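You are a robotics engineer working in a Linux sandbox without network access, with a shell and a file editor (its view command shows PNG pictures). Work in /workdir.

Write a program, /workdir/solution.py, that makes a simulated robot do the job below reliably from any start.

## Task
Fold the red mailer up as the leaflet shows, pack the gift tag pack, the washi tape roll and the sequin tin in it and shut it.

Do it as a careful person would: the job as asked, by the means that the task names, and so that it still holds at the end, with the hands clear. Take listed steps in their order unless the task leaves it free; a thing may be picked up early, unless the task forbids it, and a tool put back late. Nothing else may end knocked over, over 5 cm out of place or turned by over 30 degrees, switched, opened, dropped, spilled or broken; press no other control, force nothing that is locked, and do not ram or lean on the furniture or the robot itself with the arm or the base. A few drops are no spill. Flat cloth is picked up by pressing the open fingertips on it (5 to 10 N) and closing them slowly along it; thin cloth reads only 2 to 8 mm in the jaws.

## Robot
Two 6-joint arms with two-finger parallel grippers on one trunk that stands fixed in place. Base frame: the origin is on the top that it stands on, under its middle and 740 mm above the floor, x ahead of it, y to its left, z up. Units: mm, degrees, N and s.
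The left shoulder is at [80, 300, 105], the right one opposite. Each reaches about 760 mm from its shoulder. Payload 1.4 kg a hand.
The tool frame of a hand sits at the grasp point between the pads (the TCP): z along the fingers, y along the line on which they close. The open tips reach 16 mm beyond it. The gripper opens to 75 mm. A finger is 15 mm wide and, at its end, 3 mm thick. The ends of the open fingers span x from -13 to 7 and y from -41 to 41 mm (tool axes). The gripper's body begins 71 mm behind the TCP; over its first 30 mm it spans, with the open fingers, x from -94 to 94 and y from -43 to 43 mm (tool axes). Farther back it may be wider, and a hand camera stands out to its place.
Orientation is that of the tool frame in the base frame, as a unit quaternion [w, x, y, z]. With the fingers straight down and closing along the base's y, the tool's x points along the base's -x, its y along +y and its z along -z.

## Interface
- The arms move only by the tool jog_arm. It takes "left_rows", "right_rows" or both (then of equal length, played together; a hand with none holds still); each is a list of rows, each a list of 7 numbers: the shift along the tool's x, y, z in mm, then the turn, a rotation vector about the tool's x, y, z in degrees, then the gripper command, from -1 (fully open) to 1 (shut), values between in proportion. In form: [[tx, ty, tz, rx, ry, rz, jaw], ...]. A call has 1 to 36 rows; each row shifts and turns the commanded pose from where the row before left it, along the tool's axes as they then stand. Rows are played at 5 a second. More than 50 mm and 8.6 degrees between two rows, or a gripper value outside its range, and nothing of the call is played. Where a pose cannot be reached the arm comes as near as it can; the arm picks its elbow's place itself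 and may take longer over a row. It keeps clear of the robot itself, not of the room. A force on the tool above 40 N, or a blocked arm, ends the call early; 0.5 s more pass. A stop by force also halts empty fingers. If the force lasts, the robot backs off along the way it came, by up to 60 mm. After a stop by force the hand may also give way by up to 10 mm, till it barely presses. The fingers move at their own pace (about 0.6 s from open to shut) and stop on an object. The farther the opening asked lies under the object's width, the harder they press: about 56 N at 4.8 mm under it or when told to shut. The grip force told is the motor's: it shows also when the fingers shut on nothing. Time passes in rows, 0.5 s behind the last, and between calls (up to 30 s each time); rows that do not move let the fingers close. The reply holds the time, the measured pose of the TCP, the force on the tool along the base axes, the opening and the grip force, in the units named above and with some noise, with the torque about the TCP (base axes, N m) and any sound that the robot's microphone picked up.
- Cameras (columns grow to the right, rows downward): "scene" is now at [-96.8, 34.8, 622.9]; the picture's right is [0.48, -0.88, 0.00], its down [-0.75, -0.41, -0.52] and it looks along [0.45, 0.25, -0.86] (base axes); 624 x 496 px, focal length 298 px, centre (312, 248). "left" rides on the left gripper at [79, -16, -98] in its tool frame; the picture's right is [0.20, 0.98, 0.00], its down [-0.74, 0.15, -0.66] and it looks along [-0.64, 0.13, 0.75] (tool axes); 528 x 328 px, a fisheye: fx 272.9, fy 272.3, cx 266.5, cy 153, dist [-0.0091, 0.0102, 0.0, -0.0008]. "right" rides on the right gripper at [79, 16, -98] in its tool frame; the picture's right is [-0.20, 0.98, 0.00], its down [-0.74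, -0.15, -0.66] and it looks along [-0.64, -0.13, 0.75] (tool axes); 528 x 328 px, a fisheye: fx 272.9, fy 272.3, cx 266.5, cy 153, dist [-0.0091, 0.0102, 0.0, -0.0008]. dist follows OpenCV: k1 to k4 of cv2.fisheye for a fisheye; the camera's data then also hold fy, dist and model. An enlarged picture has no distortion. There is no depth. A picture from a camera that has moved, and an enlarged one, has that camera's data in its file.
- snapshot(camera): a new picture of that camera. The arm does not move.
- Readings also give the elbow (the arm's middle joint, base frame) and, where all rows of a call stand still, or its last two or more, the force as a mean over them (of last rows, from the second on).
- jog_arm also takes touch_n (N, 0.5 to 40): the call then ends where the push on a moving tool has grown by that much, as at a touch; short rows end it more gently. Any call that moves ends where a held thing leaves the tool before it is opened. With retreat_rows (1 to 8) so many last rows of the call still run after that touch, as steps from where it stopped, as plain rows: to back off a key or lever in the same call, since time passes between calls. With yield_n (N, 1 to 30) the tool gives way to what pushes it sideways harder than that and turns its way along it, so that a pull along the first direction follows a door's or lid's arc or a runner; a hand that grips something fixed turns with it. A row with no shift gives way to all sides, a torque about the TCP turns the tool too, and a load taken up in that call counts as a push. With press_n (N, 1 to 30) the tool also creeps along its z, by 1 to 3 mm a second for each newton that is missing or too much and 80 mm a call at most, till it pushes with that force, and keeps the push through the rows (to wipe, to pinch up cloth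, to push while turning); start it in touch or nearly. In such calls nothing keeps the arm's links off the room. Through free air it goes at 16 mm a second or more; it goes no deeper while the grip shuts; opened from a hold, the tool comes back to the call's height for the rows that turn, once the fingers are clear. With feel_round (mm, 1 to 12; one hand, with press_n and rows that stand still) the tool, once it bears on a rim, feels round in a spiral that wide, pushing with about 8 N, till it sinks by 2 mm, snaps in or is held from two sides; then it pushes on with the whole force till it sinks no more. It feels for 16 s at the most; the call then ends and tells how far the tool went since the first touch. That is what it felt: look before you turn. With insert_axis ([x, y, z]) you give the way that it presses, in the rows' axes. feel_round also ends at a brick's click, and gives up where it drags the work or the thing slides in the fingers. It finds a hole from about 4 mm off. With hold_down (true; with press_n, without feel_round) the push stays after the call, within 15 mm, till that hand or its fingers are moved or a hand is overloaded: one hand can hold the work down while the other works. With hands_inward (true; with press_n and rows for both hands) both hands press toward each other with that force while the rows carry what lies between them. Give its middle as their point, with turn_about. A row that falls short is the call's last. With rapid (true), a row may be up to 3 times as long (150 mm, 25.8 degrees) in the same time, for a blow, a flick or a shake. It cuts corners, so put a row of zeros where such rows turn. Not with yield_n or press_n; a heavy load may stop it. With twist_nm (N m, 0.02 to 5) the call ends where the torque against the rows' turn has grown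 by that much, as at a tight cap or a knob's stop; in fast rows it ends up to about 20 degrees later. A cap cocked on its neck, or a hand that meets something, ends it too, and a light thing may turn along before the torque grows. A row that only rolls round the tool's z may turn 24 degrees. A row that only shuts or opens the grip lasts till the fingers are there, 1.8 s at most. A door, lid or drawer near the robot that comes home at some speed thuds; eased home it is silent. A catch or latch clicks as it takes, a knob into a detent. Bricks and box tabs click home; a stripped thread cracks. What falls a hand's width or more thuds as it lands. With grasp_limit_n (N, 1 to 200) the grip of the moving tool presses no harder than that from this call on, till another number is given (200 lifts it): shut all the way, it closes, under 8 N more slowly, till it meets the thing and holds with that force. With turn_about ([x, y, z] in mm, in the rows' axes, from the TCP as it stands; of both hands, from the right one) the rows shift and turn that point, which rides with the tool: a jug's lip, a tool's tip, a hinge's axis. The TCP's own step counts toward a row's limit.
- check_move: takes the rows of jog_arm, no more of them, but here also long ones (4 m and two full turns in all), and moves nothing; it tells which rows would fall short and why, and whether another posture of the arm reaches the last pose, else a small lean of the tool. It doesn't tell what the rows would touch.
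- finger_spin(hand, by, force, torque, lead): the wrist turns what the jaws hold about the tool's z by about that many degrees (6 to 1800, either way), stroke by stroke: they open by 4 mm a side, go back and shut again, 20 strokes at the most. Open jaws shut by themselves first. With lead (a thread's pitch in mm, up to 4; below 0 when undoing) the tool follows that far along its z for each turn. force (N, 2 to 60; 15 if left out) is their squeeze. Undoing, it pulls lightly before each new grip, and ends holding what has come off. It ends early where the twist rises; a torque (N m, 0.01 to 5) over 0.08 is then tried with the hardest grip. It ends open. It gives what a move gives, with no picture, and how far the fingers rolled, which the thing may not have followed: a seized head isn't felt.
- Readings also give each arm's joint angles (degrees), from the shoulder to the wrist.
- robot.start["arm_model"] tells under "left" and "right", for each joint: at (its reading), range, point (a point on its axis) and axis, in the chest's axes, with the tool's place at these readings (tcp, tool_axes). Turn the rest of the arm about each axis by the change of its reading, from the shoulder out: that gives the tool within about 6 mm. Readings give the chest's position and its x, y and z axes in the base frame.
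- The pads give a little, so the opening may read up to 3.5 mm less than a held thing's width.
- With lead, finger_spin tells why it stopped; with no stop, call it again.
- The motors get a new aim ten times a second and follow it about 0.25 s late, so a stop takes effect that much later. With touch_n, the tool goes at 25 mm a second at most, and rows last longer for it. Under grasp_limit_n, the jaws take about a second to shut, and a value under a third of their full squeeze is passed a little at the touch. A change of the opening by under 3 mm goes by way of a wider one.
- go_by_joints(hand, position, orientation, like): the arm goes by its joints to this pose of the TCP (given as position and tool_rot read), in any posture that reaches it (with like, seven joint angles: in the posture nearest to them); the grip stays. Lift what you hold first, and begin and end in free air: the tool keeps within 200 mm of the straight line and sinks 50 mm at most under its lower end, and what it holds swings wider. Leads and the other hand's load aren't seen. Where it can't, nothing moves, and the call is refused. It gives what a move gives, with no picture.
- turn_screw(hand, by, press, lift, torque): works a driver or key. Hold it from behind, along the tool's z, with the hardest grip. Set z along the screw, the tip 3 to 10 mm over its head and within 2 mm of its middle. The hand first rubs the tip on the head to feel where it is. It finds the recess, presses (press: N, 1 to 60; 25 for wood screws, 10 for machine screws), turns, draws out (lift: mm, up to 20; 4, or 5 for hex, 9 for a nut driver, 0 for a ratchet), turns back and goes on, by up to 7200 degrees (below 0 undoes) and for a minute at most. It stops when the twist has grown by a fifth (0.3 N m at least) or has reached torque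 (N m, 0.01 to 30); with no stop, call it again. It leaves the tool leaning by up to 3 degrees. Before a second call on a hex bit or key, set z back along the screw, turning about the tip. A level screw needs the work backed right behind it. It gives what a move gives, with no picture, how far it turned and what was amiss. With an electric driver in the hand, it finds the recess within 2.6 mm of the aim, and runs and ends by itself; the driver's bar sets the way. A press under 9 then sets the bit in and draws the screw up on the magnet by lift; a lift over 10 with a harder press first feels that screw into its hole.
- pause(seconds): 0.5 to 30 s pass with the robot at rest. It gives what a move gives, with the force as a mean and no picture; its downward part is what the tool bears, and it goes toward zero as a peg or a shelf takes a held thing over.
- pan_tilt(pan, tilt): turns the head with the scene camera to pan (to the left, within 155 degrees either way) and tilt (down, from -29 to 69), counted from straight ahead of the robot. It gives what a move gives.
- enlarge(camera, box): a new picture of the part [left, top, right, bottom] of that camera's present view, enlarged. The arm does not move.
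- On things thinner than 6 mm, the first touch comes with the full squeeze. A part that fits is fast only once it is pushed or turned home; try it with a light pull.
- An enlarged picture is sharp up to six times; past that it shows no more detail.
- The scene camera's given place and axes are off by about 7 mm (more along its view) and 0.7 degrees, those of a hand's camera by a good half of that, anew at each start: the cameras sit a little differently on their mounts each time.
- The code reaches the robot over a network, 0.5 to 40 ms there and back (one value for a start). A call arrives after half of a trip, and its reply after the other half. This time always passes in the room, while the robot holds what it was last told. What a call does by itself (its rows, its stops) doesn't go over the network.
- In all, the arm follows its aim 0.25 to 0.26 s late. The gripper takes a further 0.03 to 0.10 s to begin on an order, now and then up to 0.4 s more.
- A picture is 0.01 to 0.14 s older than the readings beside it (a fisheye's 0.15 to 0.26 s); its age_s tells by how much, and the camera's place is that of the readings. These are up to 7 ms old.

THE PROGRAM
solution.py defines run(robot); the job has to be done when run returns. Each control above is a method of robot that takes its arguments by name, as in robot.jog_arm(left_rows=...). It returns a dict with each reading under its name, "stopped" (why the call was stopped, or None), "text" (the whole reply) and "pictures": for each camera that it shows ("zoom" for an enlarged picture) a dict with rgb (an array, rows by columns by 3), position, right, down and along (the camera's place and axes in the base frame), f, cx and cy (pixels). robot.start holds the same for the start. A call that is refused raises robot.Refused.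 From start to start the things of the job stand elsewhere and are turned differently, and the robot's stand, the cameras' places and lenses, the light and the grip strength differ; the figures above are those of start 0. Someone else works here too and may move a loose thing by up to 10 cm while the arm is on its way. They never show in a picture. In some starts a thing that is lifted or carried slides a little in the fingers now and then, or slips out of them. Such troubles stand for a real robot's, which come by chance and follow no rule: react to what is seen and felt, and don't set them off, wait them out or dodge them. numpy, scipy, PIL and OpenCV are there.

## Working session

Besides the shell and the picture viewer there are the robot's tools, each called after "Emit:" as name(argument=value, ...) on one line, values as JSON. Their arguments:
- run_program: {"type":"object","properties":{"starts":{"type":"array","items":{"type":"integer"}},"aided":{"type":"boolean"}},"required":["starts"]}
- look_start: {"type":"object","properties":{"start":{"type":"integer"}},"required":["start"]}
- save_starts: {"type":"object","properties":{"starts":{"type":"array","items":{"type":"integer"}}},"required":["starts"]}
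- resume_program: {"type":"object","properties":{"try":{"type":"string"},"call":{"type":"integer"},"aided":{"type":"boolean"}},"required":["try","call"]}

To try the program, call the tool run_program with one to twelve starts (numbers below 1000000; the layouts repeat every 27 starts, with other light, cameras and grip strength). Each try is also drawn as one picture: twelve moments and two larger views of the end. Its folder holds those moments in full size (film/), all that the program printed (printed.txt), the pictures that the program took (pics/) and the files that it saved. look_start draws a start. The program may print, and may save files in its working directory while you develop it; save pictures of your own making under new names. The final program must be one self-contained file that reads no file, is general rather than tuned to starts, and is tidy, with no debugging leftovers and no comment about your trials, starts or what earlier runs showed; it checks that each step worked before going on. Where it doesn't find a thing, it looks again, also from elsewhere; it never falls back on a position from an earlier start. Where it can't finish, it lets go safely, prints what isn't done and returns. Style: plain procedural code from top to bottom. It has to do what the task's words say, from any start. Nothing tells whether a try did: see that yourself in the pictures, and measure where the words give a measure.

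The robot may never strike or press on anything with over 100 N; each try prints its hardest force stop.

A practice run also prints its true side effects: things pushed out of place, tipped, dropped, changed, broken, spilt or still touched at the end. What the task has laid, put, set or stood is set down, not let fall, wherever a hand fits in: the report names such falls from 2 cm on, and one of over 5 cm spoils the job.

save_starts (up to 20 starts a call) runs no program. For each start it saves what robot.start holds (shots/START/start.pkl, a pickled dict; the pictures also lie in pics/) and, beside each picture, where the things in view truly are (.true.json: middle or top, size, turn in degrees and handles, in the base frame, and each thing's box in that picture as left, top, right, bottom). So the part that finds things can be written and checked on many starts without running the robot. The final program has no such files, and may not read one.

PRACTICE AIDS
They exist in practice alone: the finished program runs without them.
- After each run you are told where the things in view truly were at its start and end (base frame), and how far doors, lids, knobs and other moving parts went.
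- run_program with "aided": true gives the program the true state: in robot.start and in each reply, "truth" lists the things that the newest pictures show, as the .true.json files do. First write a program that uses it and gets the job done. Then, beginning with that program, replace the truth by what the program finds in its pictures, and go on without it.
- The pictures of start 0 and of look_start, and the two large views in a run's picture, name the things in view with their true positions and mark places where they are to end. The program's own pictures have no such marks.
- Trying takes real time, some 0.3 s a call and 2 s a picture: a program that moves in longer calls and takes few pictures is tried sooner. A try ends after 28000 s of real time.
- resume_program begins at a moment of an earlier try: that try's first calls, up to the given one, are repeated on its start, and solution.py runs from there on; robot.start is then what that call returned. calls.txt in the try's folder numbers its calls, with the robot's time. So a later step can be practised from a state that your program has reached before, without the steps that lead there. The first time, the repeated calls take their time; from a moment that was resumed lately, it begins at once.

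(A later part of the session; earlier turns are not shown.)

View /workdir/my/leaf.png

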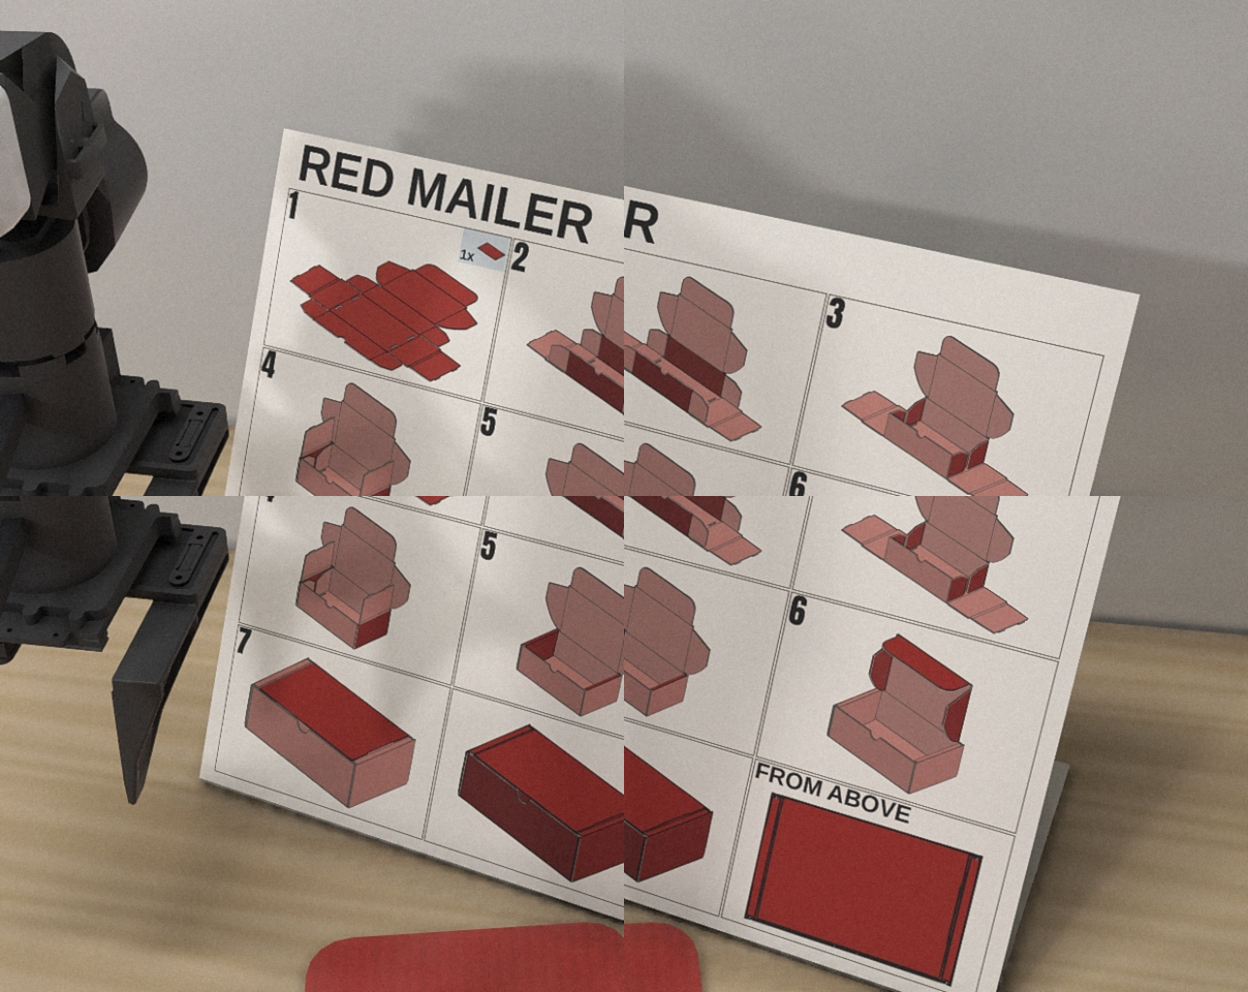

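View /workdir/runs/004_start8/film.png

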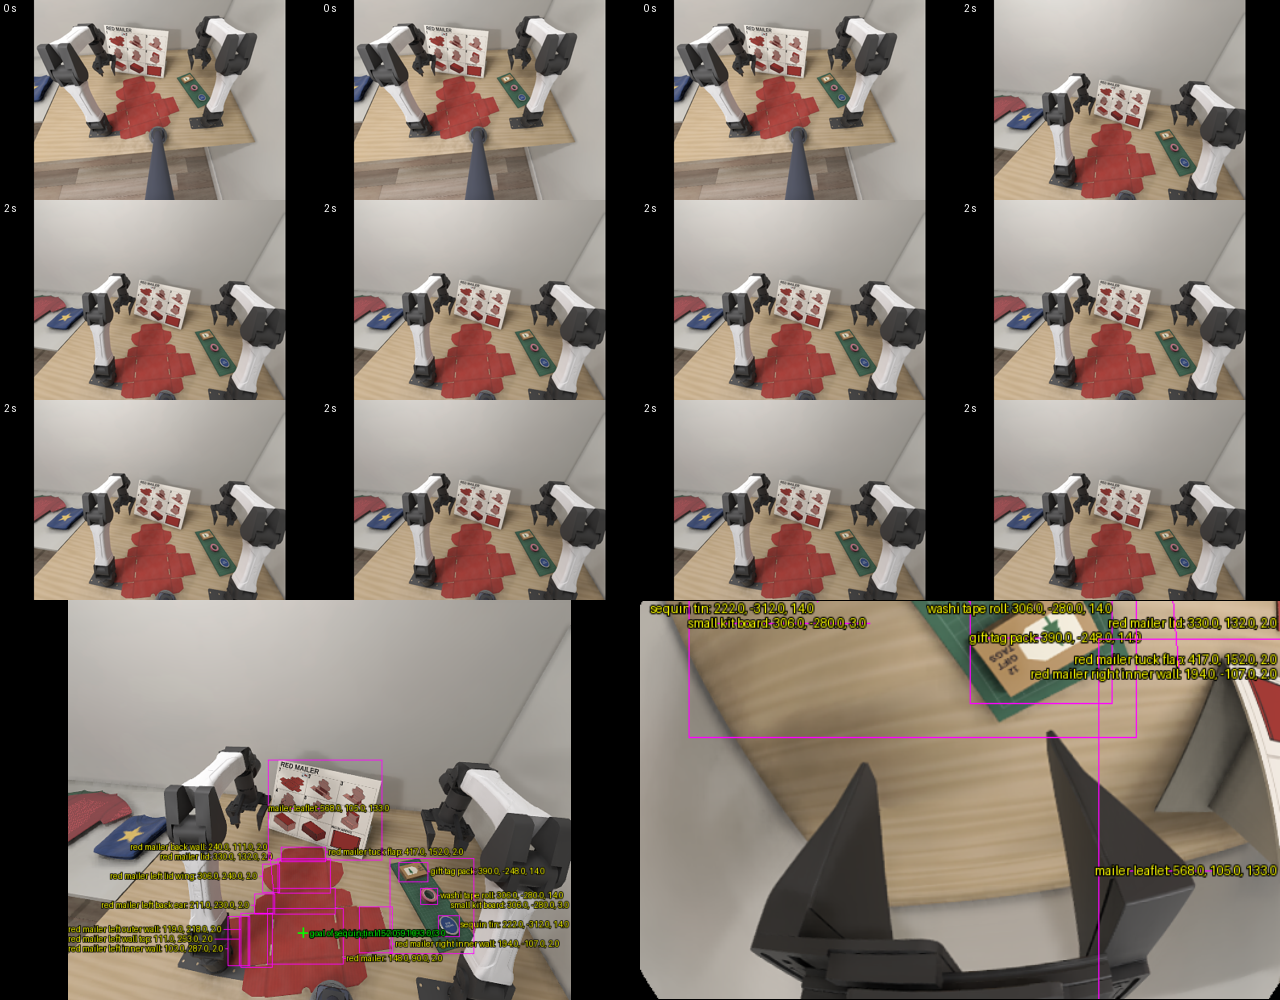

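```bash
cd /workdir; pip list 2>/dev/null | head -40; cat > my/kin.py <<'E'
import numpy as np, pickle
from scipy.spatial.transform import Rotation as Rot
np.set_printoptions(precision=1,suppress=True,linewidth=200)
d=pickle.load(open('/workdir/shots/0/start.pkl','rb'))
M=d['arm_model']
def fk(side,q,full=False):
    m=M[side]; R=np.eye(3); t=np.zeros(3); pts=[]; axs=[]
    for i in range(7):
        a=np.array(m['axis'][i]); p=np.array(m['point'][i])
        pts.append(R@p+t+[0,0,105]); axs.append(R@a)
        if i==2: continue
        Ri=Rot.from_rotvec(a/np.linalg.norm(a)*np.radians(q[i]-m['at'][i])).as_matrix()
        t=t+R@(p-Ri@p); R=R@Ri
    P=R@np.array(m['tcp'])+t+[0,0,105]; A=R@np.array(m['tool_axes']).T
    return (P,A,pts,axs) if full else (P,A)
if __name__=='__main__':
    for s in ['left','right']:
        P,A,pts,axs=fk(s,[0,0,0,90,90,90,0],True)
        print(P,'\n',A.round(3)*100)
        for p,a in zip(pts,axs): print(p,a)
    for s in [1,22,23]:
        e=pickle.load(open(f'/workdir/shots/{s}/start.pkl','rb'))
        print(e['left_joint angles'],e['left_position'],fk('left',e['left_joint angles'])[0])
        print(e['arm_model']['left']['at'])
E
python3 my/kin.py
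cat > solution.py <<'E'
import numpy as np, pickle
def run(robot):
    def show(r): print({k:r[k] for k in ['clock','left_position','left_tool_rot','right_position','right_tool_rot','right_ft_force','right_width','stopped']}, list(r['pictures'].keys()))
    show(robot.start)
    for i in range(3):
        r=robot.jog_arm(right_rows=[[0,0,0,0,0,0,-1]]*2); show(r)
    for i in range(5):
        r=robot.jog_arm(right_rows=[[0,2,0,0,0,0,-1]]); show(r)
    for i in range(5):
        r=robot.jog_arm(right_rows=[[2,0,0,0,0,0,-1]]); show(r)
    for i in range(5):
        r=robot.jog_arm(right_rows=[[0,0,2,0,0,0,-1]]); show(r)
    for i in range(5):
        r=robot.jog_arm(right_rows=[[0,0,-2,0,0,0,-1]]); show(r)
    r=robot.pan_tilt(pan=22,tilt=62)
    r=robot.snapshot(camera='scene')
    for b in [[200,130,324,230],[312,130,436,230],[200,220,324,320],[312,220,436,320],[200,300,324,400],[312,300,436,400],[190,130,500,380]]:
        r=robot.enlarge(camera='scene',box=b)
    pickle.dump(r['truth'],open('truth.pkl','wb'))
E
```

```text
[281.  300.  188.7] 
 [[-100.   -0.   -0.]
 [   0.  100.   -0.]
 [   0.   -0. -100.]]
[ 60.  300.   64.1] [ 0.  0. -1.]
[ 80. 300. 105.] [0. 1. 0.]
[ 80. 300. 105.] [0. 0. 0.]
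[ 80.  299.9 369. ] [0. 1. 0.]
[325.  299.9 429.1] [0. 1. 0.]
[364.5 300.  355.1] [ 1. -0. -0.]
[325.  300.  319.7] [0. 0. 1.]
[ 281.  -300.   188.8] 
 [[-100.   -0.   -0.]
 [  -0.  100.   -0.]
 [   0.   -0. -100.]]
[  60.  -300.    64.1] [0. 0. 1.]
[  80. -300.  105.] [-0.  1.  0.]
[  80. -300.  105.] [0. 0. 0.]
[  80.  -299.9  369. ] [-0.  1. -0.]
[ 325. -300.  429.] [-0.  1.  0.]
[ 364.5 -300.   355.1] [-1. -0.  0.]
[ 325.  -300.   319.8] [-0. -0. -1.]
[0.5, 25.6, 0.0, 72.2, 83.3, 89.5, 0.7] [396.3, 295.2, 129.6] [396.3 295.  129.9]
[0.47, 25.63, 0.0, 72.23, 83.32, 89.51, 0.69]
[-58.8, 1.7, 0.0, 102.6, 75.2, 90.6, -58.6] [160.6, 542.3, 126.3] [160.7 542.1 126.4]
[-58.84, 1.72, 0.0, 102.59, 75.15, 90.56, -58.56]
[-58.8, 1.7, 0.0, 104.1, 73.7, 90.2, -58.6] [161.6, 541.8, 119.9] [161.6 541.4 119.5]
[-58.79, 1.67, 0.0, 104.06, 73.66, 90.23, -58.63]
```

Emit:
run_program(starts=[22], aided=true)

```text
start 22: the program ran to its end; ended at 18 s after 32 calls; force stops 0; side effects: none; picture: runs/005_start22/film.png
truly, at the start (base frame, mm): red mailer middle [305.0, 182.0, 2.0], turned 116.0 degrees; gift tag pack middle [425.0, 554.0, 14.0], turned -115.0 degrees; red mailer inside top [302.0, 180.0, 3.0], turned 116.0 degrees; washi tape roll middle [345.0, 596.0, 14.0], turned -118.0 degrees; sequin tin middle [265.0, 638.0, 14.0], turned -118.0 degrees; red mailer right inner wall middle [216.0, 363.0, 2.0], turned to 0.0 degrees (shut 90.0, open 0.0); small kit board middle [345.0, 596.0, 3.0], turned -118.0 degrees; red mailer right wall top middle [231.0, 332.0, 2.0], turned to 0.0 degrees (shut 90.0, open 0.0); red mailer right outer wall middle [247.0, 300.0, 2.0], turned to 0.0 degrees (shut 90.0, open 0.0); red mailer right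 front ear middle [334.0, 333.0, 2.0], turned to -0.0 degrees (shut 90.0, open 0.0); red mailer left inner wall middle [395.0, 1.0, 2.0], turned to 0.0 degrees (shut 90.0, open 0.0); red mailer right back ear middle [168.0, 251.0, 2.0], turned to 0.0 degrees (shut 90.0, open 0.0); red mailer left wall top middle [379.0, 33.0, 2.0], turned to 0.0 degrees (shut 90.0, open 0.0); red mailer left back ear middle [277.0, 31.0, 2.0], turned to 0.0 degrees (shut 90.0, open 0.0); mailer leaflet middle [-141.0, 314.0, 133.0], turned 86.0 degrees; red mailer right lid wing middle [88.0, 199.0, 2.0], turned to 0.0 degrees (shut 90.0, open 0.0)
truly, at the end (base frame, mm): red mailer middle [305.0, 182.0, 2.0], turned 116.0 degrees; gift tag pack middle [425.0, 554.0, 14.0], turned -115.0 degrees; red mailer inside top [302.0, 180.0, 3.0], turned 116.0 degrees; washi tape roll middle [345.0, 596.0, 14.0], turned -118.0 degrees; sequin tin middle [265.0, 638.0, 14.0], turned -118.0 degrees; red mailer right inner wall middle [216.0, 363.0, 2.0], turned to 0.0 degrees (shut 90.0, open 0.0); small kit board middle [345.0, 596.0, 3.0], turned -118.0 degrees; red mailer right wall top middle [231.0, 332.0, 2.0], turned to 0.0 degrees (shut 90.0, open 0.0); red mailer right outer wall middle [247.0, 300.0, 2.0], turned to 0.0 degrees (shut 90.0, open 0.0); red mailer right front ear middle [334.0, 333.0, 2.0], turned to -0.0 degrees (shut 90.0, open 0.0); red mailer left inner wall middle [395.0, 1.0, 2.0], turned to 0.0 degrees (shut 90.0, open 0.0); red mailer right back ear middle [168.0, 251.0, 2.0], turned to 0.0 degrees (shut 90.0, open 0.0); red mailer left wall top middle [379.0, 33.0, 2.0], turned to 0.0 degrees (shut 90.0, open 0.0); red mailer left back ear middle [277.0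, 31.0, 2.0], turned to 0.0 degrees (shut 90.0, open 0.0); red mailer left lid wing middle [187.0, -1.0, 2.0], turned to 0.0 degrees (shut 90.0, open 0.0); red mailer left outer wall middle [364.0, 65.0, 2.0], turned to 0.0 degrees (shut 90.0, open 0.0)
truly, parts that move: red mailer right inner wall turns from 90 (shut) to 0 (open) degrees: 0 at the start, 0 to 0 on the way, 0 at the end; red mailer right wall top turns from 90 (shut) to 0 (open) degrees: 0 at the start, 0 to 0 on the way, 0 at the end; red mailer right outer wall turns from 90 (shut) to 0 (open) degrees: 0 at the start, 0 to 0 on the way, 0 at the end; red mailer right front ear turns from 90 (shut) to 0 (open) degrees: -0 at the start, -0 to -0 on the way, -0 at the end; red mailer left inner wall turns from 90 (shut) to 0 (open) degrees: 0 at the start, 0 to 0 on the way, 0 at the end; red mailer right back ear turns from 90 (shut) to 0 (open) degrees: 0 at the start, 0 to 0 on the way, 0 at the end; red mailer left wall top turns from 90 (shut) to 0 (open) degrees: 0 at the start, 0 to 0 on the way, 0 at the end; red mailer left back ear turns from 90 (shut) to 0 (open) degrees: 0 at the start, 0 to 0 on the way, 0 at the end
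 0.0, 1.0, 0.004], 'right_ft_force': [2.7, -1.0, 0.1], 'right_width': 74.9, 'stopped': None} []
{'clock': 11.4, 'left_position': [160.7, 542.3, 126.3], 'left_tool_rot': [-0.002, -0.003, 1.0, 0.007], 'right_position': [386.6, -286.3, 118.4], 'right_tool_rot': [-0.016, 0.0, 1.0, 0.004], 'right_ft_force': [2.3, -0.8, 0.9], 'right_width': 74.9, 'stopped': None} []
{'clock': 12.1, 'left_position': [160.7, 542.3, 126.3], 'left_tool_rot': [-0.002, -0.003, 1.0, 0.007], 'right_position': [386.9, -286.0, 116.5], 'right_tool_rot': [-0.015, 0.0, 1.0, 0.004], 'right_ft_force': [1.3, 0.2, 0.2], 'right_width': 74.9, 'stopped': None} []
{'clock': 12.8, 'left_position': [160.7, 542.3, 126.3], 'left_tool_rot': [-0.002, -0.003, 1.0, 0.007], 'right_position': [386.7, -286.2, 114.7], 'right_tool_rot': [-0.015, 0.0, 1.0, 0.004], 'right_ft_force': [3.9, -0.5, 1.9], 'right_width': 74.9, 'stopped': None} []
{'clock': 13.5, 'left_position': [160.7, 542.3, 126.3], 'left_tool_rot': [-0.002, -0.003, 1.0, 0.007], 'right_position': [387.2, -286.2, 113.4], 'right_tool_rot': [-0.014, 0.0, 1.0, 0.004], 'right_ft_force': [2.1, -0.9, 0.5], 'right_width': 74.9, 'stopped': None} []
{'clock': 14.3, 'left_position': [160.7, 542.3, 126.3], 'left_tool_rot': [-0.002, -0.003, 1.0, 0.007], 'right_position': [386.9, -286.2, 113.7], 'right_tool_rot': [-0.015, 0.0, 1.0, 0.004], 'right_ft_force': [3.0, -0.2, 0.3], 'right_width': 74.9, 'stopped': None} []
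{'clock': 15.0, 'left_position': [160.7, 542.3, 126.3], 'left_tool_rot': [-0.002, -0.003, 1.0, 0.007], 'right_position': [386.2, -286.4, 113.8], 'right_tool_rot': [-0.016, 0.0, 1.0, 0.004], 'right_ft_force': [-0.2, 0.8, 0.0], 'right_width': 74.9, 'stopped': None} []
{'clock': 15.7, 'left_position': [160.7, 542.3, 126.3], 'left_tool_rot': [-0.002, -0.003, 1.0, 0.007], 'right_position': [386.1, -286.0, 114.4], 'right_tool_rot': [-0.016, 0.0, 1.0, 0.004], 'right_ft_force': [-1.8, -0.5, -1.3], 'right_width': 74.9, 'stopped': None} []
{'clock': 16.4, 'left_position': [160.7, 542.3, 126.3], 'left_tool_rot': [-0.002, -0.003, 1.0, 0.007], 'right_position': [386.6, -286.1, 116.9], 'right_tool_rot': [-0.015, 0.0, 1.0, 0.004], 'right_ft_force': [0.4, 0.0, 0.1], 'right_width': 74.9, 'stopped': None} []
{'clock': 17.1, 'left_position': [160.7, 542.3, 126.3], 'left_tool_rot': [-0.002, -0.003, 1.0, 0.007], 'right_position': [386.4, -285.9, 119.7], 'right_tool_rot': [-0.015, 0.0, 1.0, 0.004], 'right_ft_force': [-0.8, 0.0, -1.1], 'right_width': 74.9, 'stopped': None} []
```

```bash
cd /workdir; python3 - <<'E'
import re
for l in open('runs/005_start22/printed.txt'):
    try: d=eval(l[:l.rindex('}')+1]); print(d['clock'],d['right_position'],d['right_ft_force'])
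    except Exception as e: pass
E
cat > my/rect.py <<'E'
import numpy as np,json,cv2,sys,glob
from PIL import Image
def load(p):
    c=json.load(open(p[:-4]+'.json')); c['rgb']=np.array(Image.open(p).convert('RGB')); return c
def proj(c,P):
    d=P-np.array(c['position']); x=d@np.array(c['right']);y=d@np.array(c['down']);z=d@np.array(c['along'])
    return c['cx']+c['f']*x/z, c['cy']+c['f']*y/z
if __name__=='__main__':
    S=2.2
    xs=np.arange(-260,260,1/S); ys=np.arange(320,-150,-1/S)
    X,Y=np.meshgrid(xs,ys); a=np.radians(116.3)
    P=np.stack([305+X*np.cos(a)-Y*np.sin(a),182+X*np.sin(a)+Y*np.cos(a),X*0+3],-1)
    out=np.zeros(X.shape+(3,),np.uint8)
    fs=sorted(glob.glob('runs/005_start22/pics/*zoom.png'))
    for f in ['runs/005_start22/pics/025_scene.png']+fs[::-1]:
        c=load(f);u,v=proj(c,P)
        im=cv2.remap(c['rgb'],u.astype('f4'),v.astype('f4'),cv2.INTER_LINEAR)
        m=(u>1)&(u<622)&(v>1)&(v<494); out[m]=im[m]
    for x in range(-250,251,50):
        cv2.line(out,(int((x+260)*S),0),(int((x+260)*S),12),(0,0,255),1); cv2.putText(out,str(x),(int((x+260)*S)-10,25),0,.4,(0,0,255))
    for y in range(-150,320,50):
        cv2.line(out,(0,int((320-y)*S)),(12,int((320-y)*S)),(0,0,255),1); cv2.putText(out,str(y),(14,int((320-y)*S)+4),0,.4,(0,0,255))
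    Image.fromarray(out).save('my/blank.png')
E
ls runs/005_start22/pics | tr '\n' ' '; python3 my/rect.py
```

```text
0.0 [397.0, -294.8, 124.1] [-0.2, -0.1, -0.1]
0.9 [397.0, -294.6, 124.1] [-0.8, 0.3, -0.3]
1.9 [397.0, -294.6, 124.1] [0.5, 0.8, -0.7]
2.8 [397.0, -294.6, 124.1] [0.1, -0.3, -0.2]
3.5 [397.0, -293.4, 124.2] [0.8, -0.8, 0.8]
4.2 [397.0, -293.0, 124.2] [0.0, -1.5, -0.3]
4.9 [396.9, -291.4, 124.4] [-1.8, -0.3, -0.1]
5.6 [396.8, -289.2, 124.4] [-2.6, -1.1, -1.0]
6.4 [396.9, -287.0, 124.3] [-1.2, -0.8, -0.3]
7.1 [396.5, -286.9, 124.0] [2.4, -0.1, 1.1]
7.8 [394.1, -287.0, 122.0] [4.0, 0.7, 0.9]
8.5 [391.6, -286.6, 122.4] [2.4, -0.1, 0.6]
9.2 [389.3, -286.6, 122.4] [2.5, 0.2, 0.0]
9.9 [386.7, -286.7, 122.4] [2.9, -0.9, -0.3]
10.7 [386.6, -286.3, 120.4] [2.7, -1.0, 0.1]
11.4 [386.6, -286.3, 118.4] [2.3, -0.8, 0.9]
12.1 [386.9, -286.0, 116.5] [1.3, 0.2, 0.2]
12.8 [386.7, -286.2, 114.7] [3.9, -0.5, 1.9]
13.5 [387.2, -286.2, 113.4] [2.1, -0.9, 0.5]
14.3 [386.9, -286.2, 113.7] [3.0, -0.2, 0.3]
15.0 [386.2, -286.4, 113.8] [-0.2, 0.8, 0.0]
15.7 [386.1, -286.0, 114.4] [-1.8, -0.5, -1.3]
16.4 [386.6, -286.1, 116.9] [0.4, 0.0, 0.1]
17.1 [386.4, -285.9, 119.7] [-0.8, 0.0, -1.1]
000_left.json 000_left.png 000_right.json 000_right.png 000_scene.json 000_scene.png 028_scene.json 028_scene.png 029_zoom.json 029_zoom.png 030_zoom.json 030_zoom.png 031_zoom.json 031_zoom.png 032_zoom.json 032_zoom.png 033_zoom.json 033_zoom.png 034_zoom.json 034_zoom.png 035_zoom.json 035_zoom.png Traceback (most recent call last):
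  File "/workdir/my/rect.py", line 16, in <module>
    c=load(f);u,v=proj(c,P)
  File "/workdir/my/rect.py", line 4, in load
    c=json.load(open(p[:-4]+'.json')); c['rgb']=np.array(Image.open(p).convert('RGB')); return c
                ~~~~^^^^^^^^^^^^^^^^
FileNotFoundError: [Errno 2] No such file or directory: 'runs/005_start22/pics/025_scene.json'
```

View /workdir/my/blank.png

```text
The path /workdir/my/blank.png does not exist. Please provide a valid path.
```

```bash
cd /workdir; sed -i 's/025_scene/028_scene/' my/rect.py; python3 my/rect.py
```

```text
(no output)
```

View /workdir/my/blank.png

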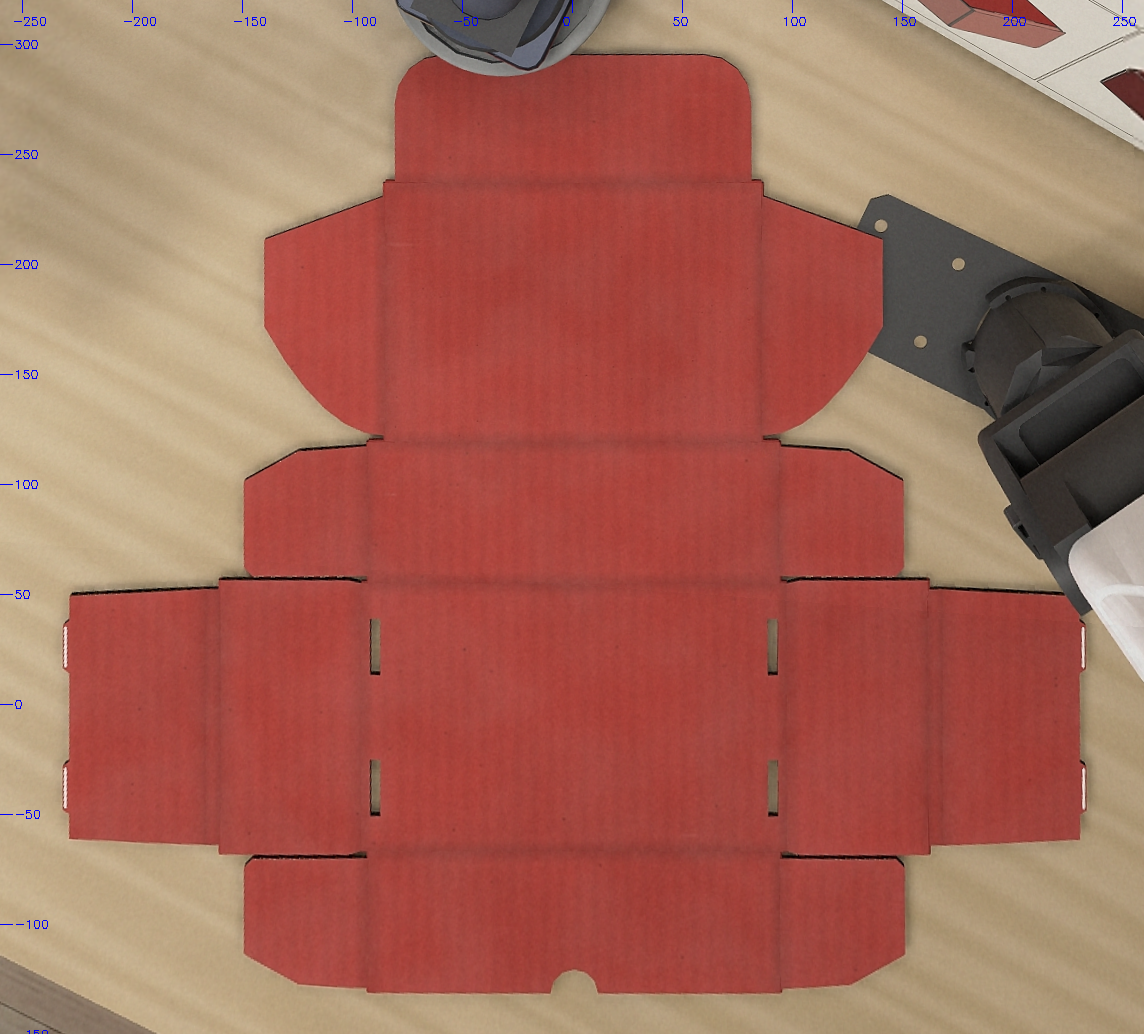

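```bash
cd /workdir; python3 - <<'E'
import json,numpy as np,collections
A=collections.defaultdict(list)
for s in range(27):
    T={}
    for c in ['scene','left','right']:
        for t in json.load(open(f'shots/{s}/pics/000_{c}.true.json'))['things']: T[t['name']]=t
    m=T['red mailer'];a=np.radians(m['yaw']);R=np.array([[np.cos(a),np.sin(a)],[-np.sin(a),np.cos(a)]])
    for n,t in T.items():
        if 'pivot' in t:
            A[n].append(np.r_[R@(np.array(t['pivot'][:2])-m['centre'][:2]),R@(np.array(t['centre'][:2])-m['centre'][:2])])
for n in sorted(A): print(n,len(A[n]),np.mean(A[n],0).round(1))
E
cat > my/lib.py <<'E'
import numpy as np, pickle, cv2
from scipy.spatial.transform import Rotation as Rot
np.set_printoptions(precision=1, suppress=True, linewidth=200)
UP = np.array([0., 0., 1.])
BASE = {'left': np.array([60., 300., 0.]), 'right': np.array([60., -300., 0.])}
LIMITS = np.array([[-148, 148], [-88, 118], [2, 175], [-88, 88], [-88, 88], [-118, 118]], float)
S = {}


def unit(v):
    v = np.asarray(v, float)
    return v / np.linalg.norm(v)


def turn(axis, deg):
    return Rot.from_rotvec(unit(axis) * np.radians(deg)).as_matrix()


def frame(z, x):
    z = unit(z)
    x = unit(np.asarray(x, float) - z * np.dot(x, z))
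    return np.column_stack([x, np.cross(z, x), z])


def ik(hand, P, R):
    W = P - 166.3 * R[:, 2] - 44 * R[:, 0] - BASE[hand]
    az = np.arctan2(W[1], W[0])
    r = np.array([np.cos(az), np.sin(az), 0])
    n = np.cross(UP, r)
    side = np.arcsin(np.clip(R[:, 2] @ n, -1, 1))
    pitch = np.arctan2(R[:, 2] @ r, R[2, 2]) % (2 * np.pi)
    u, v = W @ r - 20 - 74 * np.sin(pitch), W[2] - 105 - 74 * np.cos(pitch)
    c = (u * u + v * v - 264 ** 2 - 252.2 ** 2) / (2 * 264 * 252.2)
    e = np.arccos(np.clip(c, -1, 1))
    sh = np.arctan2(u, v) - np.arctan2(252.2 * np.sin(e), 264 + 252.2 * np.cos(e))
    el = e + np.radians(13.76)
    x0 = r * np.cos(pitch) - UP * np.sin(pitch)
    roll = np.arctan2(np.cross(x0, R[:, 0]) @ R[:, 2], x0 @ R[:, 0])
    q = np.degrees([az, sh, el, pitch - sh - el, side, roll])
    slack = min((q - LIMITS[:, 0]).min(), (LIMITS[:, 1] - q).min(), np.degrees(e) - 12 if c < 1 else -12 - 100 * (c - 1))
    return q, slack


def fk(hand, q):
    az, sh, el, wr, side, roll = np.radians(q)
    r = np.array([np.cos(az), np.sin(az), 0])
    n = np.cross(UP, r)
    along = lambda a: r * np.sin(a) + UP * np.cos(a)
    pitch = sh + el + wr
    W = BASE[hand] + 20 * r + 105 * UP + 264 * along(sh) + 252.2 * along(sh + el - np.radians(13.76)) + 74 * along(pitch)
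    z = along(pitch) * np.cos(side) + n * np.sin(side)
    R = frame(z, turn(z, np.degrees(roll)) @ along(pitch + np.pi / 2))
    return W + 166.3 * z + 44 * R[:, 0], R


def note(r):
    S['last'] = r
    return r


def measured(hand):
    r = S['last']
    w, x, y, z = r[hand + '_tool_rot']
    return np.array(r[hand + '_position'], float), Rot.from_quat([x, y, z, w]).as_matrix()


def force(hand):
    return np.array(S['last'][hand + '_ft_force'])


def sync(hand):
    S['cmd'][hand] = measured(hand)


def begin(robot):
    S.update(robot=robot, last=robot.start, cmd={}, jaw={})
    for h in BASE:
        sync(h)
        S['jaw'][h] = 1 - 2 * min(robot.start[h + '_width'], 75) / 75
        if S['jaw'][h] > 0.9: S['jaw'][h] = 1
        if S['jaw'][h] < -0.97: S['jaw'][h] = -1


def dense(start, poses, step, ang=7.0):
    out = []
    P0, R0 = start
    for P, R in poses:
        rv = Rot.from_matrix(R0.T @ R).as_rotvec()
        n = int(max(1, np.ceil(np.linalg.norm(P - P0) / step - 1e-6), np.ceil(np.degrees(np.linalg.norm(rv)) / ang - 1e-6)))
        out += [(P0 + (P - P0) * k / n, R0 @ Rot.from_rotvec(rv * k / n).as_matrix()) for k in range(1, n + 1)]
        P0, R0 = P, R
    return out


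def play(paths, jaws=None, **opts):
    n = max(len(p) for p in paths.values())
    S['jaw'].update(jaws or {})
    for h, path in paths.items():
        sl = [ik(h, *p)[1] for p in path]
        if min(sl) < 0: print('UNREACH', h, int(np.argmin(sl)), len(sl), ik(h, *path[int(np.argmin(sl))]))
    for a in range(0, n, 36):
        rows = {}
        for h, path in paths.items():
            P0, R0 = S['cmd'][h]
            rows[h + '_rows'] = []
            for k in range(a, min(n, a + 36)):
                P, R = path[min(k, len(path) - 1)]
                rows[h + '_rows'].append([*map(float, R0.T @ (P - P0)), *map(float, Rot.from_matrix(R0.T @ R).as_rotvec(degrees=True)), float(S['jaw'][h])])
                P0, R0 = P, R
            S['cmd'][h] = P0, R0
        r = note(S['robot'].jog_arm(**rows, **opts))
        short = [k for k in r if 'reach' in k or 'clear' in k]
        if r['stopped'] or short:
            print('STOP', r['stopped'], [(k, r[k]) for k in short])
            for h in paths:
                sync(h)
            return r
    return r


def move(hand, poses, step=30, jaw=None, **opts):
    return play({hand: dense(S['cmd'][hand], poses, step)}, None if jaw is None else {hand: jaw}, **opts)


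def shift(hand, d, step=30, **opts):
    P, R = S['cmd'][hand]
    return move(hand, [(P + np.asarray(d, float), R)], step, **opts)


def grip(hand, jaw, rows=3, **opts):
    return play({hand: [S['cmd'][hand]] * rows}, {hand: jaw}, **opts)


def joint_path(hand, P, R):
    q0, q1 = ik(hand, *S['cmd'][hand])[0], ik(hand, P, R)[0]
    n = int(max(2, np.abs(q1 - q0).max() / 5))
    return dense(S['cmd'][hand], [fk(hand, q0 + (q1 - q0) * k / n) for k in range(1, n)] + [(P, R)], 45, 8.2)


def swing(hand, P, R, jaw=None):
    return play({hand: joint_path(hand, np.asarray(P, float), R)}, None if jaw is None else {hand: jaw})


def settle(hand, tol=1.0, tries=3):
    goal = S['cmd'][hand]
    for _ in range(tries):
        sync(hand)
        if np.linalg.norm(S['cmd'][hand][0] - goal[0]) < tol:
            break
        move(hand, [goal, goal])
    S['cmd'][hand] = goal


def project(c, P):
    d = np.asarray(P, float) - c['position']
    z = d @ c['along']
    return np.stack([c['cx'] + c['f'] * (d @ c['right']) / z, c['cy'] + c['f'] * (d @ c['down']) / z], -1)


def snap(cam='scene'):
    r = S['robot'].snapshot(camera=cam)
    S['truth'] = r.get('truth')
    S[cam] = r['pictures'][cam]
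    return S[cam]


def zoom(P, half=60):
    if 'scene' not in S: snap()
    u, v = project(S['scene'], P)
    H, W = S['scene']['rgb'].shape[:2]
    hv = half * H / W
    u, v = np.clip(u, half, W - half), np.clip(v, hv, H - hv)
    r = S['robot'].enlarge(camera='scene', box=[int(u - half), int(v - hv), int(u + half), int(v + hv)])
    S['truth'] = r.get('truth')
    return r['pictures']['zoom']


def head(pan, tilt):
    note(S['robot'].pan_tilt(pan=float(pan), tilt=float(tilt)))
    return snap()
E
cat > my/e1.py <<'E'
def run(robot):
    begin(robot)
    head(-8,45)
    P=np.array([250,-40,330.]); los=unit(P-S['scene']['position'])
    z=unit(np.array([0,1,0])-los*los[1])
    for k,(x,jaw) in enumerate([(los,-1),(los,1),(np.cross(los,z),1),(-np.cross(los,z),-1)]):
        R=frame(z,x)
        print(ik('right',P,R))
        if ik('right',P,R)[1]<0: R=frame(z,-x)
        swing('right',P,R,jaw); settle('right')
        print(measured('right')[0],S['last']['right_joint angles'],ik('right',*measured('right')))
        zoom(P-60*z,90)
        pickle.dump(measured('right'),open(f'pose{k}.pkl','wb'))
E
cat > b.sh <<'E'
#!/bin/bash
cd /workdir; cat "$@" > solution.py; python3 -c "import solution"
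E
chmod +x b.sh; ./b.sh my/lib.py my/e1.py; cd my; python3 -c "
from lib import *
import kin
q=[20,30,0,70,50,110,40]
for h in ['left','right']:
    P,R=kin.fk(h,q); print(ik(h,P,R), fk(h,ik(h,P,R)[0])[0]-P)
"
```

```text
red mailer back wall 22 [-0.1 61.4 -0.1 94.2]
red mailer front wall 24 [  0.1 -61.5   0.1 -93.8]
red mailer left back ear 9 [ -95.2   94.5 -122.8   92.5]
red mailer left front ear 23 [ -94.7  -94.9 -122.4  -92.9]
red mailer left inner wall 16 [-1.701e+02 -2.000e-01 -2.023e+02 -2.000e-01]
red mailer left lid wing 2 [ -86.9  184.9 -110.9  187.5]
red mailer left outer wall 25 [-9.840e+01  0.000e+00 -1.311e+02 -1.000e-01]
red mailer left wall top 19 [-163.3   -0.3 -166.9   -0.2]
red mailer lid 9 [ -0.2 126.5  -0.2 186.6]
red mailer right back ear 22 [ 94.8  94.9 122.4  92.9]
red mailer right front ear 24 [ 94.9 -94.6 122.6 -92.6]
red mailer right inner wall 26 [1.701e+02 2.000e-01 2.022e+02 1.000e-01]
red mailer right lid wing 11 [ 86.9 184.9 111.2 187.3]
red mailer right outer wall 24 [ 98.3   0.2 130.9   0.2]
red mailer right wall top 24 [163.3   0.2 166.7   0.3]
red mailer tuck flap 4 [3.000e-01 2.457e+02 2.000e-01 2.754e+02]
(array([-20.,  30.,  70.,  50.,  20., -40.]), np.float64(37.986180929748045)) [-0. -0. -0.]
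(array([ 20. ,  30. ,  69.9,  50. , -20. ,  40. ]), np.float64(37.96221539771797)) [ 0. -0. -0.]
```

Emit:
run_program(starts=[22])

```text
start 22: the program ran to its end; ended at 20 s after 15 calls; force stops 0; side effects: none; picture: runs/006_start22/film.png
truly, at the start (base frame, mm): red mailer middle [305.0, 182.0, 2.0], turned 116.0 degrees; gift tag pack middle [425.0, 554.0, 14.0], turned -115.0 degrees; red mailer inside top [302.0, 180.0, 3.0], turned 116.0 degrees; washi tape roll middle [345.0, 596.0, 14.0], turned -118.0 degrees; sequin tin middle [265.0, 638.0, 14.0], turned -118.0 degrees; red mailer right inner wall middle [216.0, 363.0, 2.0], turned to 0.0 degrees (shut 90.0, open 0.0); small kit board middle [345.0, 596.0, 3.0], turned -118.0 degrees; red mailer right wall top middle [231.0, 332.0, 2.0], turned to 0.0 degrees (shut 90.0, open 0.0); red mailer right outer wall middle [247.0, 300.0, 2.0], turned to 0.0 degrees (shut 90.0, open 0.0); red mailer right front ear middle [334.0, 333.0, 2.0], turned to -0.0 degrees (shut 90.0, open 0.0); red mailer left inner wall middle [395.0, 1.0, 2.0], turned to 0.0 degrees (shut 90.0, open 0.0); red mailer right back ear middle [168.0, 251.0, 2.0], turned to 0.0 degrees (shut 90.0, open 0.0); red mailer left wall top middle [379.0, 33.0, 2.0], turned to 0.0 degrees (shut 90.0, open 0.0); red mailer left back ear middle [277.0, 31.0, 2.0], turned to 0.0 degrees (shut 90.0, open 0.0); mailer leaflet middle [-141.0, 314.0, 133.0], turned 86.0 degrees; red mailer right lid wing middle [88.0, 199.0, 2.0], turned to 0.0 degrees (shut 90.0, open 0.0)
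truly, at the end (base frame, mm): red mailer middle [305.0, 182.0, 2.0], turned 116.0 degrees; gift tag pack middle [425.0, 554.0, 14.0], turned -115.0 degrees; red mailer inside top [302.0, 180.0, 3.0], turned 116.0 degrees; washi tape roll middle [345.0, 596.0, 14.0], turned -118.0 degrees; sequin tin middle [265.0, 638.0, 14.0], turned -118.0 degrees; red mailer right inner wall middle [216.0, 363.0, 2.0], turned to 0.0 degrees (shut 90.0, open 0.0); small kit board middle [345.0, 596.0, 3.0], turned -118.0 degrees; red mailer right wall top middle [231.0, 332.0, 2.0], turned to 0.0 degrees (shut 90.0, open 0.0); red mailer right outer wall middle [247.0, 300.0, 2.0], turned to 0.0 degrees (shut 90.0, open 0.0); red mailer right front ear middle [334.0, 333.0, 2.0], turned to -0.0 degrees (shut 90.0, open 0.0); red mailer right back ear middle [168.0, 251.0, 2.0], turned to 0.0 degrees (shut 90.0, open 0.0); red mailer left lid wing middle [187.0, -1.0, 2.0], turned to 0.0 degrees (shut 90.0, open 0.0); red mailer left back ear middle [277.0, 31.0, 2.0], turned to 0.0 degrees (shut 90.0, open 0.0); red mailer left wall top middle [379.0, 33.0, 2.0], turned to 0.0 degrees (shut 90.0, open 0.0); red mailer left inner wall middle [395.0, 1.0, 2.0], turned to 0.0 degrees (shut 90.0, open 0.0); red mailer left outer wall middle [364.0, 65.0, 2.0], turned to 0.0 degrees (shut 90.0, open 0.0)
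truly, parts that move: red mailer right inner wall turns from 90 (shut) to 0 (open) degrees: 0 at the start, 0 to 0 on the way, 0 at the end; red mailer right wall top turns from 90 (shut) to 0 (open) degrees: 0 at the start, 0 to 0 on the way, 0 at the end; red mailer right outer wall turns from 90 (shut) to 0 (open) degrees: 0 at the start, 0 to 0 on the way, 0 at the end; red mailer right front ear turns from 90 (shut) to 0 (open) degrees: -0 at the start, -0 to -0 on the way, -0 at the end; red mailer left inner wall turns from 90 (shut) to 0 (open) degrees: 0 at the start, 0 to 0 on the way, 0 at the end; red mailer right back ear turns from 90 (shut) to 0 (open) degrees: 0 at the start, 0 to 0 on the way, 0 at the end; red mailer left wall top turns from 90 (shut) to 0 (open) degrees: 0 at the start, 0 to 0 on the way, 0 at the end; red mailer left back ear turns from 90 (shut) to 0 (open) degrees: 0 at the start, 0 to 0 on the way, 0 at the end
(array([ 32.7, -37.3, 127.7,   3.8,  54.7, -49.6]), np.float64(33.29769226422143))
[249.9 -39.3 330.4] [32.9, -37.3, 0.0, 127.9, 3.3, 35.5, -49.6] (array([ 32.8, -37.3, 128. ,   3.2,  54.6, -49.6]), np.float64(33.39511575705031))
(array([ 32.7, -37.3, 127.7,   3.8,  54.7, -49.6]), np.float64(33.29769226422143))
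[249.2 -40.  329.8] [32.7, -37.4, 0.0, 127.9, 3.6, 35.2, -49.5] (array([ 32.7, -37.4, 127.9,   3.6,  54.8, -49.5]), np.float64(33.220207812958655))
(array([  31.7,  -39.3,  142.6,   -8.9,   55.6, -139.7]), np.float64(-21.70047343279873))
[250.4 -39.9 329.6] [23.8, -24.9, 0.0, 121.5, -1.0, 26.6, 38.6] (array([ 23.8, -24.9, 121.5,  -1. ,  63.3,  38.7]), np.float64(24.71352760148458))
(array([ 23.8, -24.9, 121.4,  -1. ,  63.5,  38.9]), np.float64(24.478516086305106))
[250.4 -40.1 329.9] [23.8, -24.9, 0.0, 121.4, -0.7, 26.6, 38.7] (array([ 23.8, -24.9, 121.3,  -0.6,  63.3,  38.7]), np.float64(24.708564618893504))
```

```bash
cd /workdir; cat > my/v1.py <<'E'
import sys;sys.path.insert(0,'my')
from lib import *
from rect import load,proj
import glob
from PIL import Image
fs=sorted(glob.glob('runs/006_start22/pics/*zoom.png'))
outs=[]
for k,f in enumerate(fs):
    c=load(f);P,R=pickle.load(open(glob.glob(f'runs/006_start22/**/pose{k}.pkl',recursive=True)[0],'rb'))
    s=3
    A,Z=np.meshgrid(np.arange(-110,110,1/s),np.arange(-150,35,1/s))
    ax=R[:,1] if k<2 else R[:,0]
    u,v=proj(c,P+A[...,None]*ax+Z[...,None]*R[:,2])
    im=cv2.remap(c['rgb'],u.astype('f4'),v.astype('f4'),cv2.INTER_LINEAR)
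    im=(255*(im/255.)**0.6).astype('u1')
    for a in range(-100,101,20):
        for z in range(-140,30,20):
            cv2.circle(im,((a+110)*s,(z+150)*s),3 if a==0 and z==0 else 1,(255,0,0),-1)
    outs.append(im)
Image.fromarray(np.vstack([np.hstack(outs[:2]),np.hstack(outs[2:])])).save('my/g.png')
E
python3 my/v1.py
```

```text
(no output)
```

View /workdir/my/g.png

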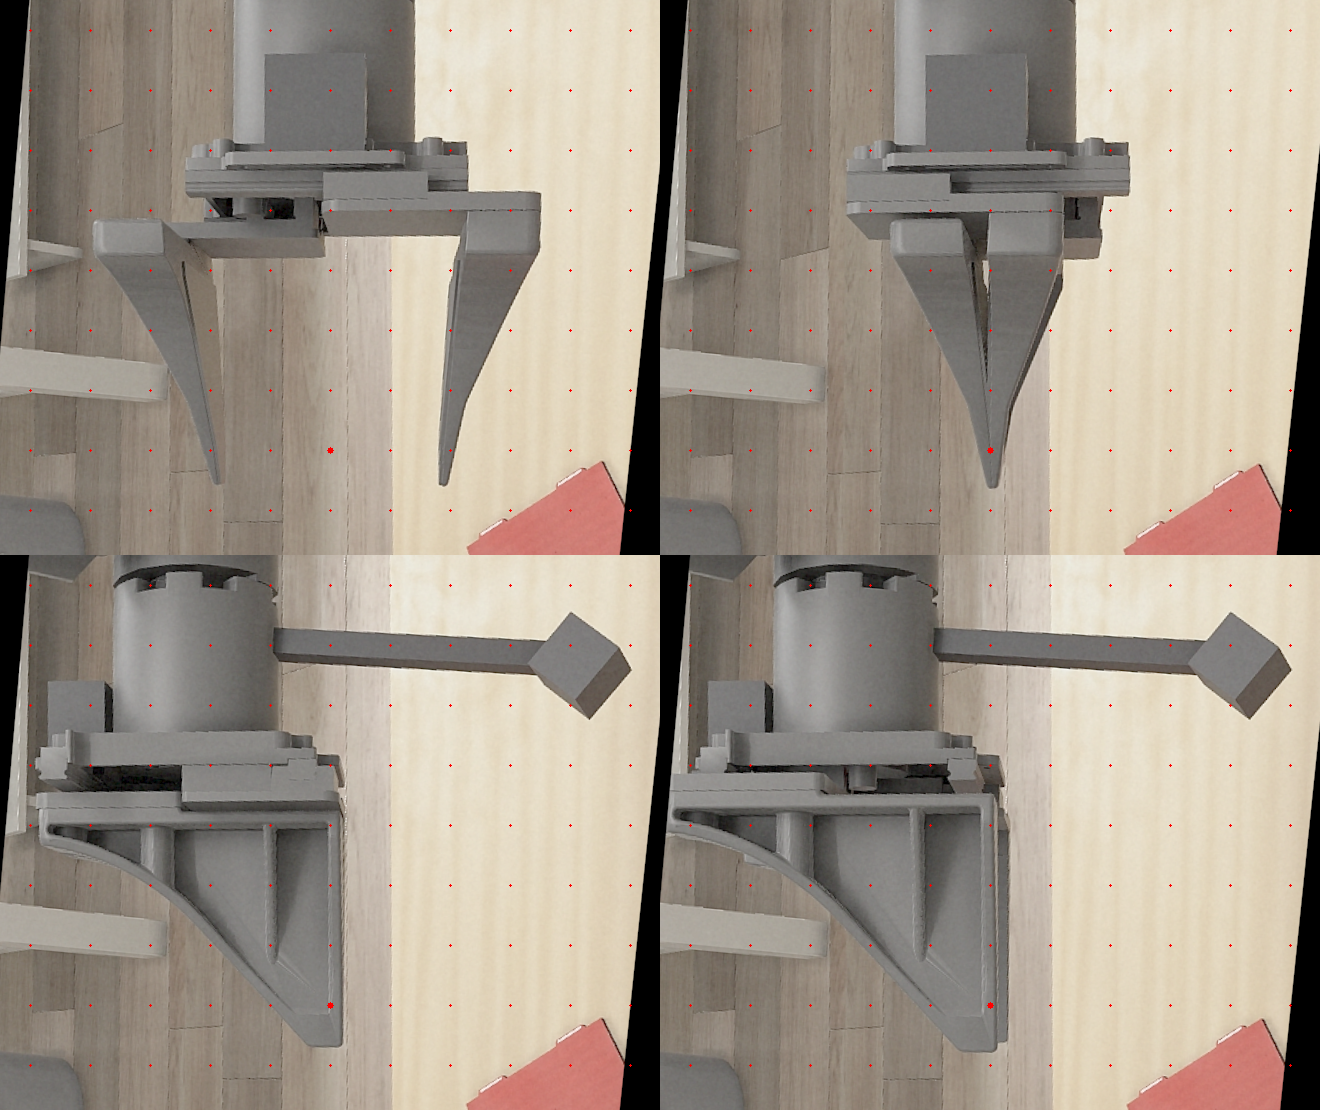

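```bash
cd /workdir; cat > my/dbg.py <<'E'

KNOWN = {}
def truth(show=True, tag=''):
    T = S.get('truth') or []
    for t in T: KNOWN[t['name']] = t
    ab = lambda n: ''.join(w[0] for w in n.split()[2:]).upper()
    m = [t for t in T if t['name'] == 'red mailer']
    if show:
        print(tag, 'T', (m[0]['centre'], m[0]['yaw'], m[0]['tilt']) if m else None, ' '.join(sorted(f"{ab(t['name'])}={t['now']:.0f}" for t in T if 'now' in t and abs(t['now']) > 0.5)))
    return KNOWN
def true_box():
    m = KNOWN['red mailer']
    return np.array([*m['centre'][:2], 0.]), turn(UP, m['yaw'])
TIP = np.array([-1., 0, 15.])
def tip_pose(p, R, tip=TIP):
    return np.asarray(p, float) - R @ tip, R
def tip_at(hand, tip=TIP):
    P, R = measured(hand)
    return P + R @ tip
def st(hand, tag=''):
    P, R = S['cmd'][hand]
    print(tag, hand[0], 'tip', tip_at(hand), 'cmd', P + R @ TIP, 'F', force(hand), 'w', S['last'][hand + '_width'])
E
cat > my/e2.py <<'E'
def run(robot):
    begin(robot)
    head(20,55); truth()
    C,B=true_box(); ex,ey=B[:,0],B[:,1]
    R=frame(-UP,BASE['left']-C)
    swing('left',*tip_pose(C+80*UP,R),jaw=1)
    move('left',[tip_pose(C+20*UP,R)]); settle('left'); st('left')
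    for z in [10,6,3,0,-3,-6,-9]:
        move('left',[tip_pose(C+z*UP,R)]*3); st('left',z)
    z=unit(ex*np.sin(np.radians(50))-UP*np.cos(np.radians(50)))
    R=frame(z,ey)
    p=C-250*ex
    print(ik('right',*tip_pose(p,R)),ik('right',*tip_pose(p,frame(z,-ey))))
    swing('right',*tip_pose(p+80*UP,R),jaw=1)
    move('right',[tip_pose(p+20*UP,R)]); settle('right'); st('right')
    for z in [10,6,3,0,-3,-6]:
        move('right',[tip_pose(p+z*UP,R)]*3); st('right',z)
    zoom(p,50)
    for d in [10,20,25,30,35,45,60]:
        move('right',[tip_pose(p-5*UP+d*ex,R)],step=3); st('right',d)
        zoom(p+30*ex,80); truth()
E
./b.sh my/lib.py my/dbg.py my/e2.py
cat > my/mo.py <<'E'
import sys,glob,numpy as np,cv2,os
from PIL import Image
run=sorted(glob.glob('/workdir/runs/*'))[-1] if sys.argv[1]=='l' else sorted(glob.glob(f'/workdir/runs/{sys.argv[1]}*'))[0]
pat=sys.argv[2]; cols=int(sys.argv[3]); sc=float(sys.argv[4])
fs=sorted(f for p in pat.split(',') for f in glob.glob(f'{run}/pics/*{p}.png'))
if len(sys.argv)>5: fs=eval('fs['+sys.argv[5]+']') if ':' in sys.argv[5] else [fs[int(i)] for i in sys.argv[5].split(',')]
W,H=int(624*sc),int(496*sc)
ims=[]
for f in fs:
    im=np.array(Image.open(f).convert('RGB')); k=min(W/im.shape[1],H/im.shape[0])
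    im=cv2.resize(im,(int(im.shape[1]*k),int(im.shape[0]*k)),interpolation=cv2.INTER_AREA)
    im=(255*(im/255.)**0.8).astype('u1')
    o=np.zeros((H,W,3),'u1');o[:im.shape[0],:im.shape[1]]=im
    cv2.putText(o,os.path.basename(f)[:-4],(3,14),0,.45,(0,255,255),1); ims.append(o)
while len(ims)%cols: ims.append(np.zeros((H,W,3),'u1'))
Image.fromarray(np.vstack([np.hstack(ims[i:i+cols]) for i in range(0,len(ims),cols)])).save('/workdir/my/o.png'); print(run,len(fs))
E
```

```text
(no output)
```

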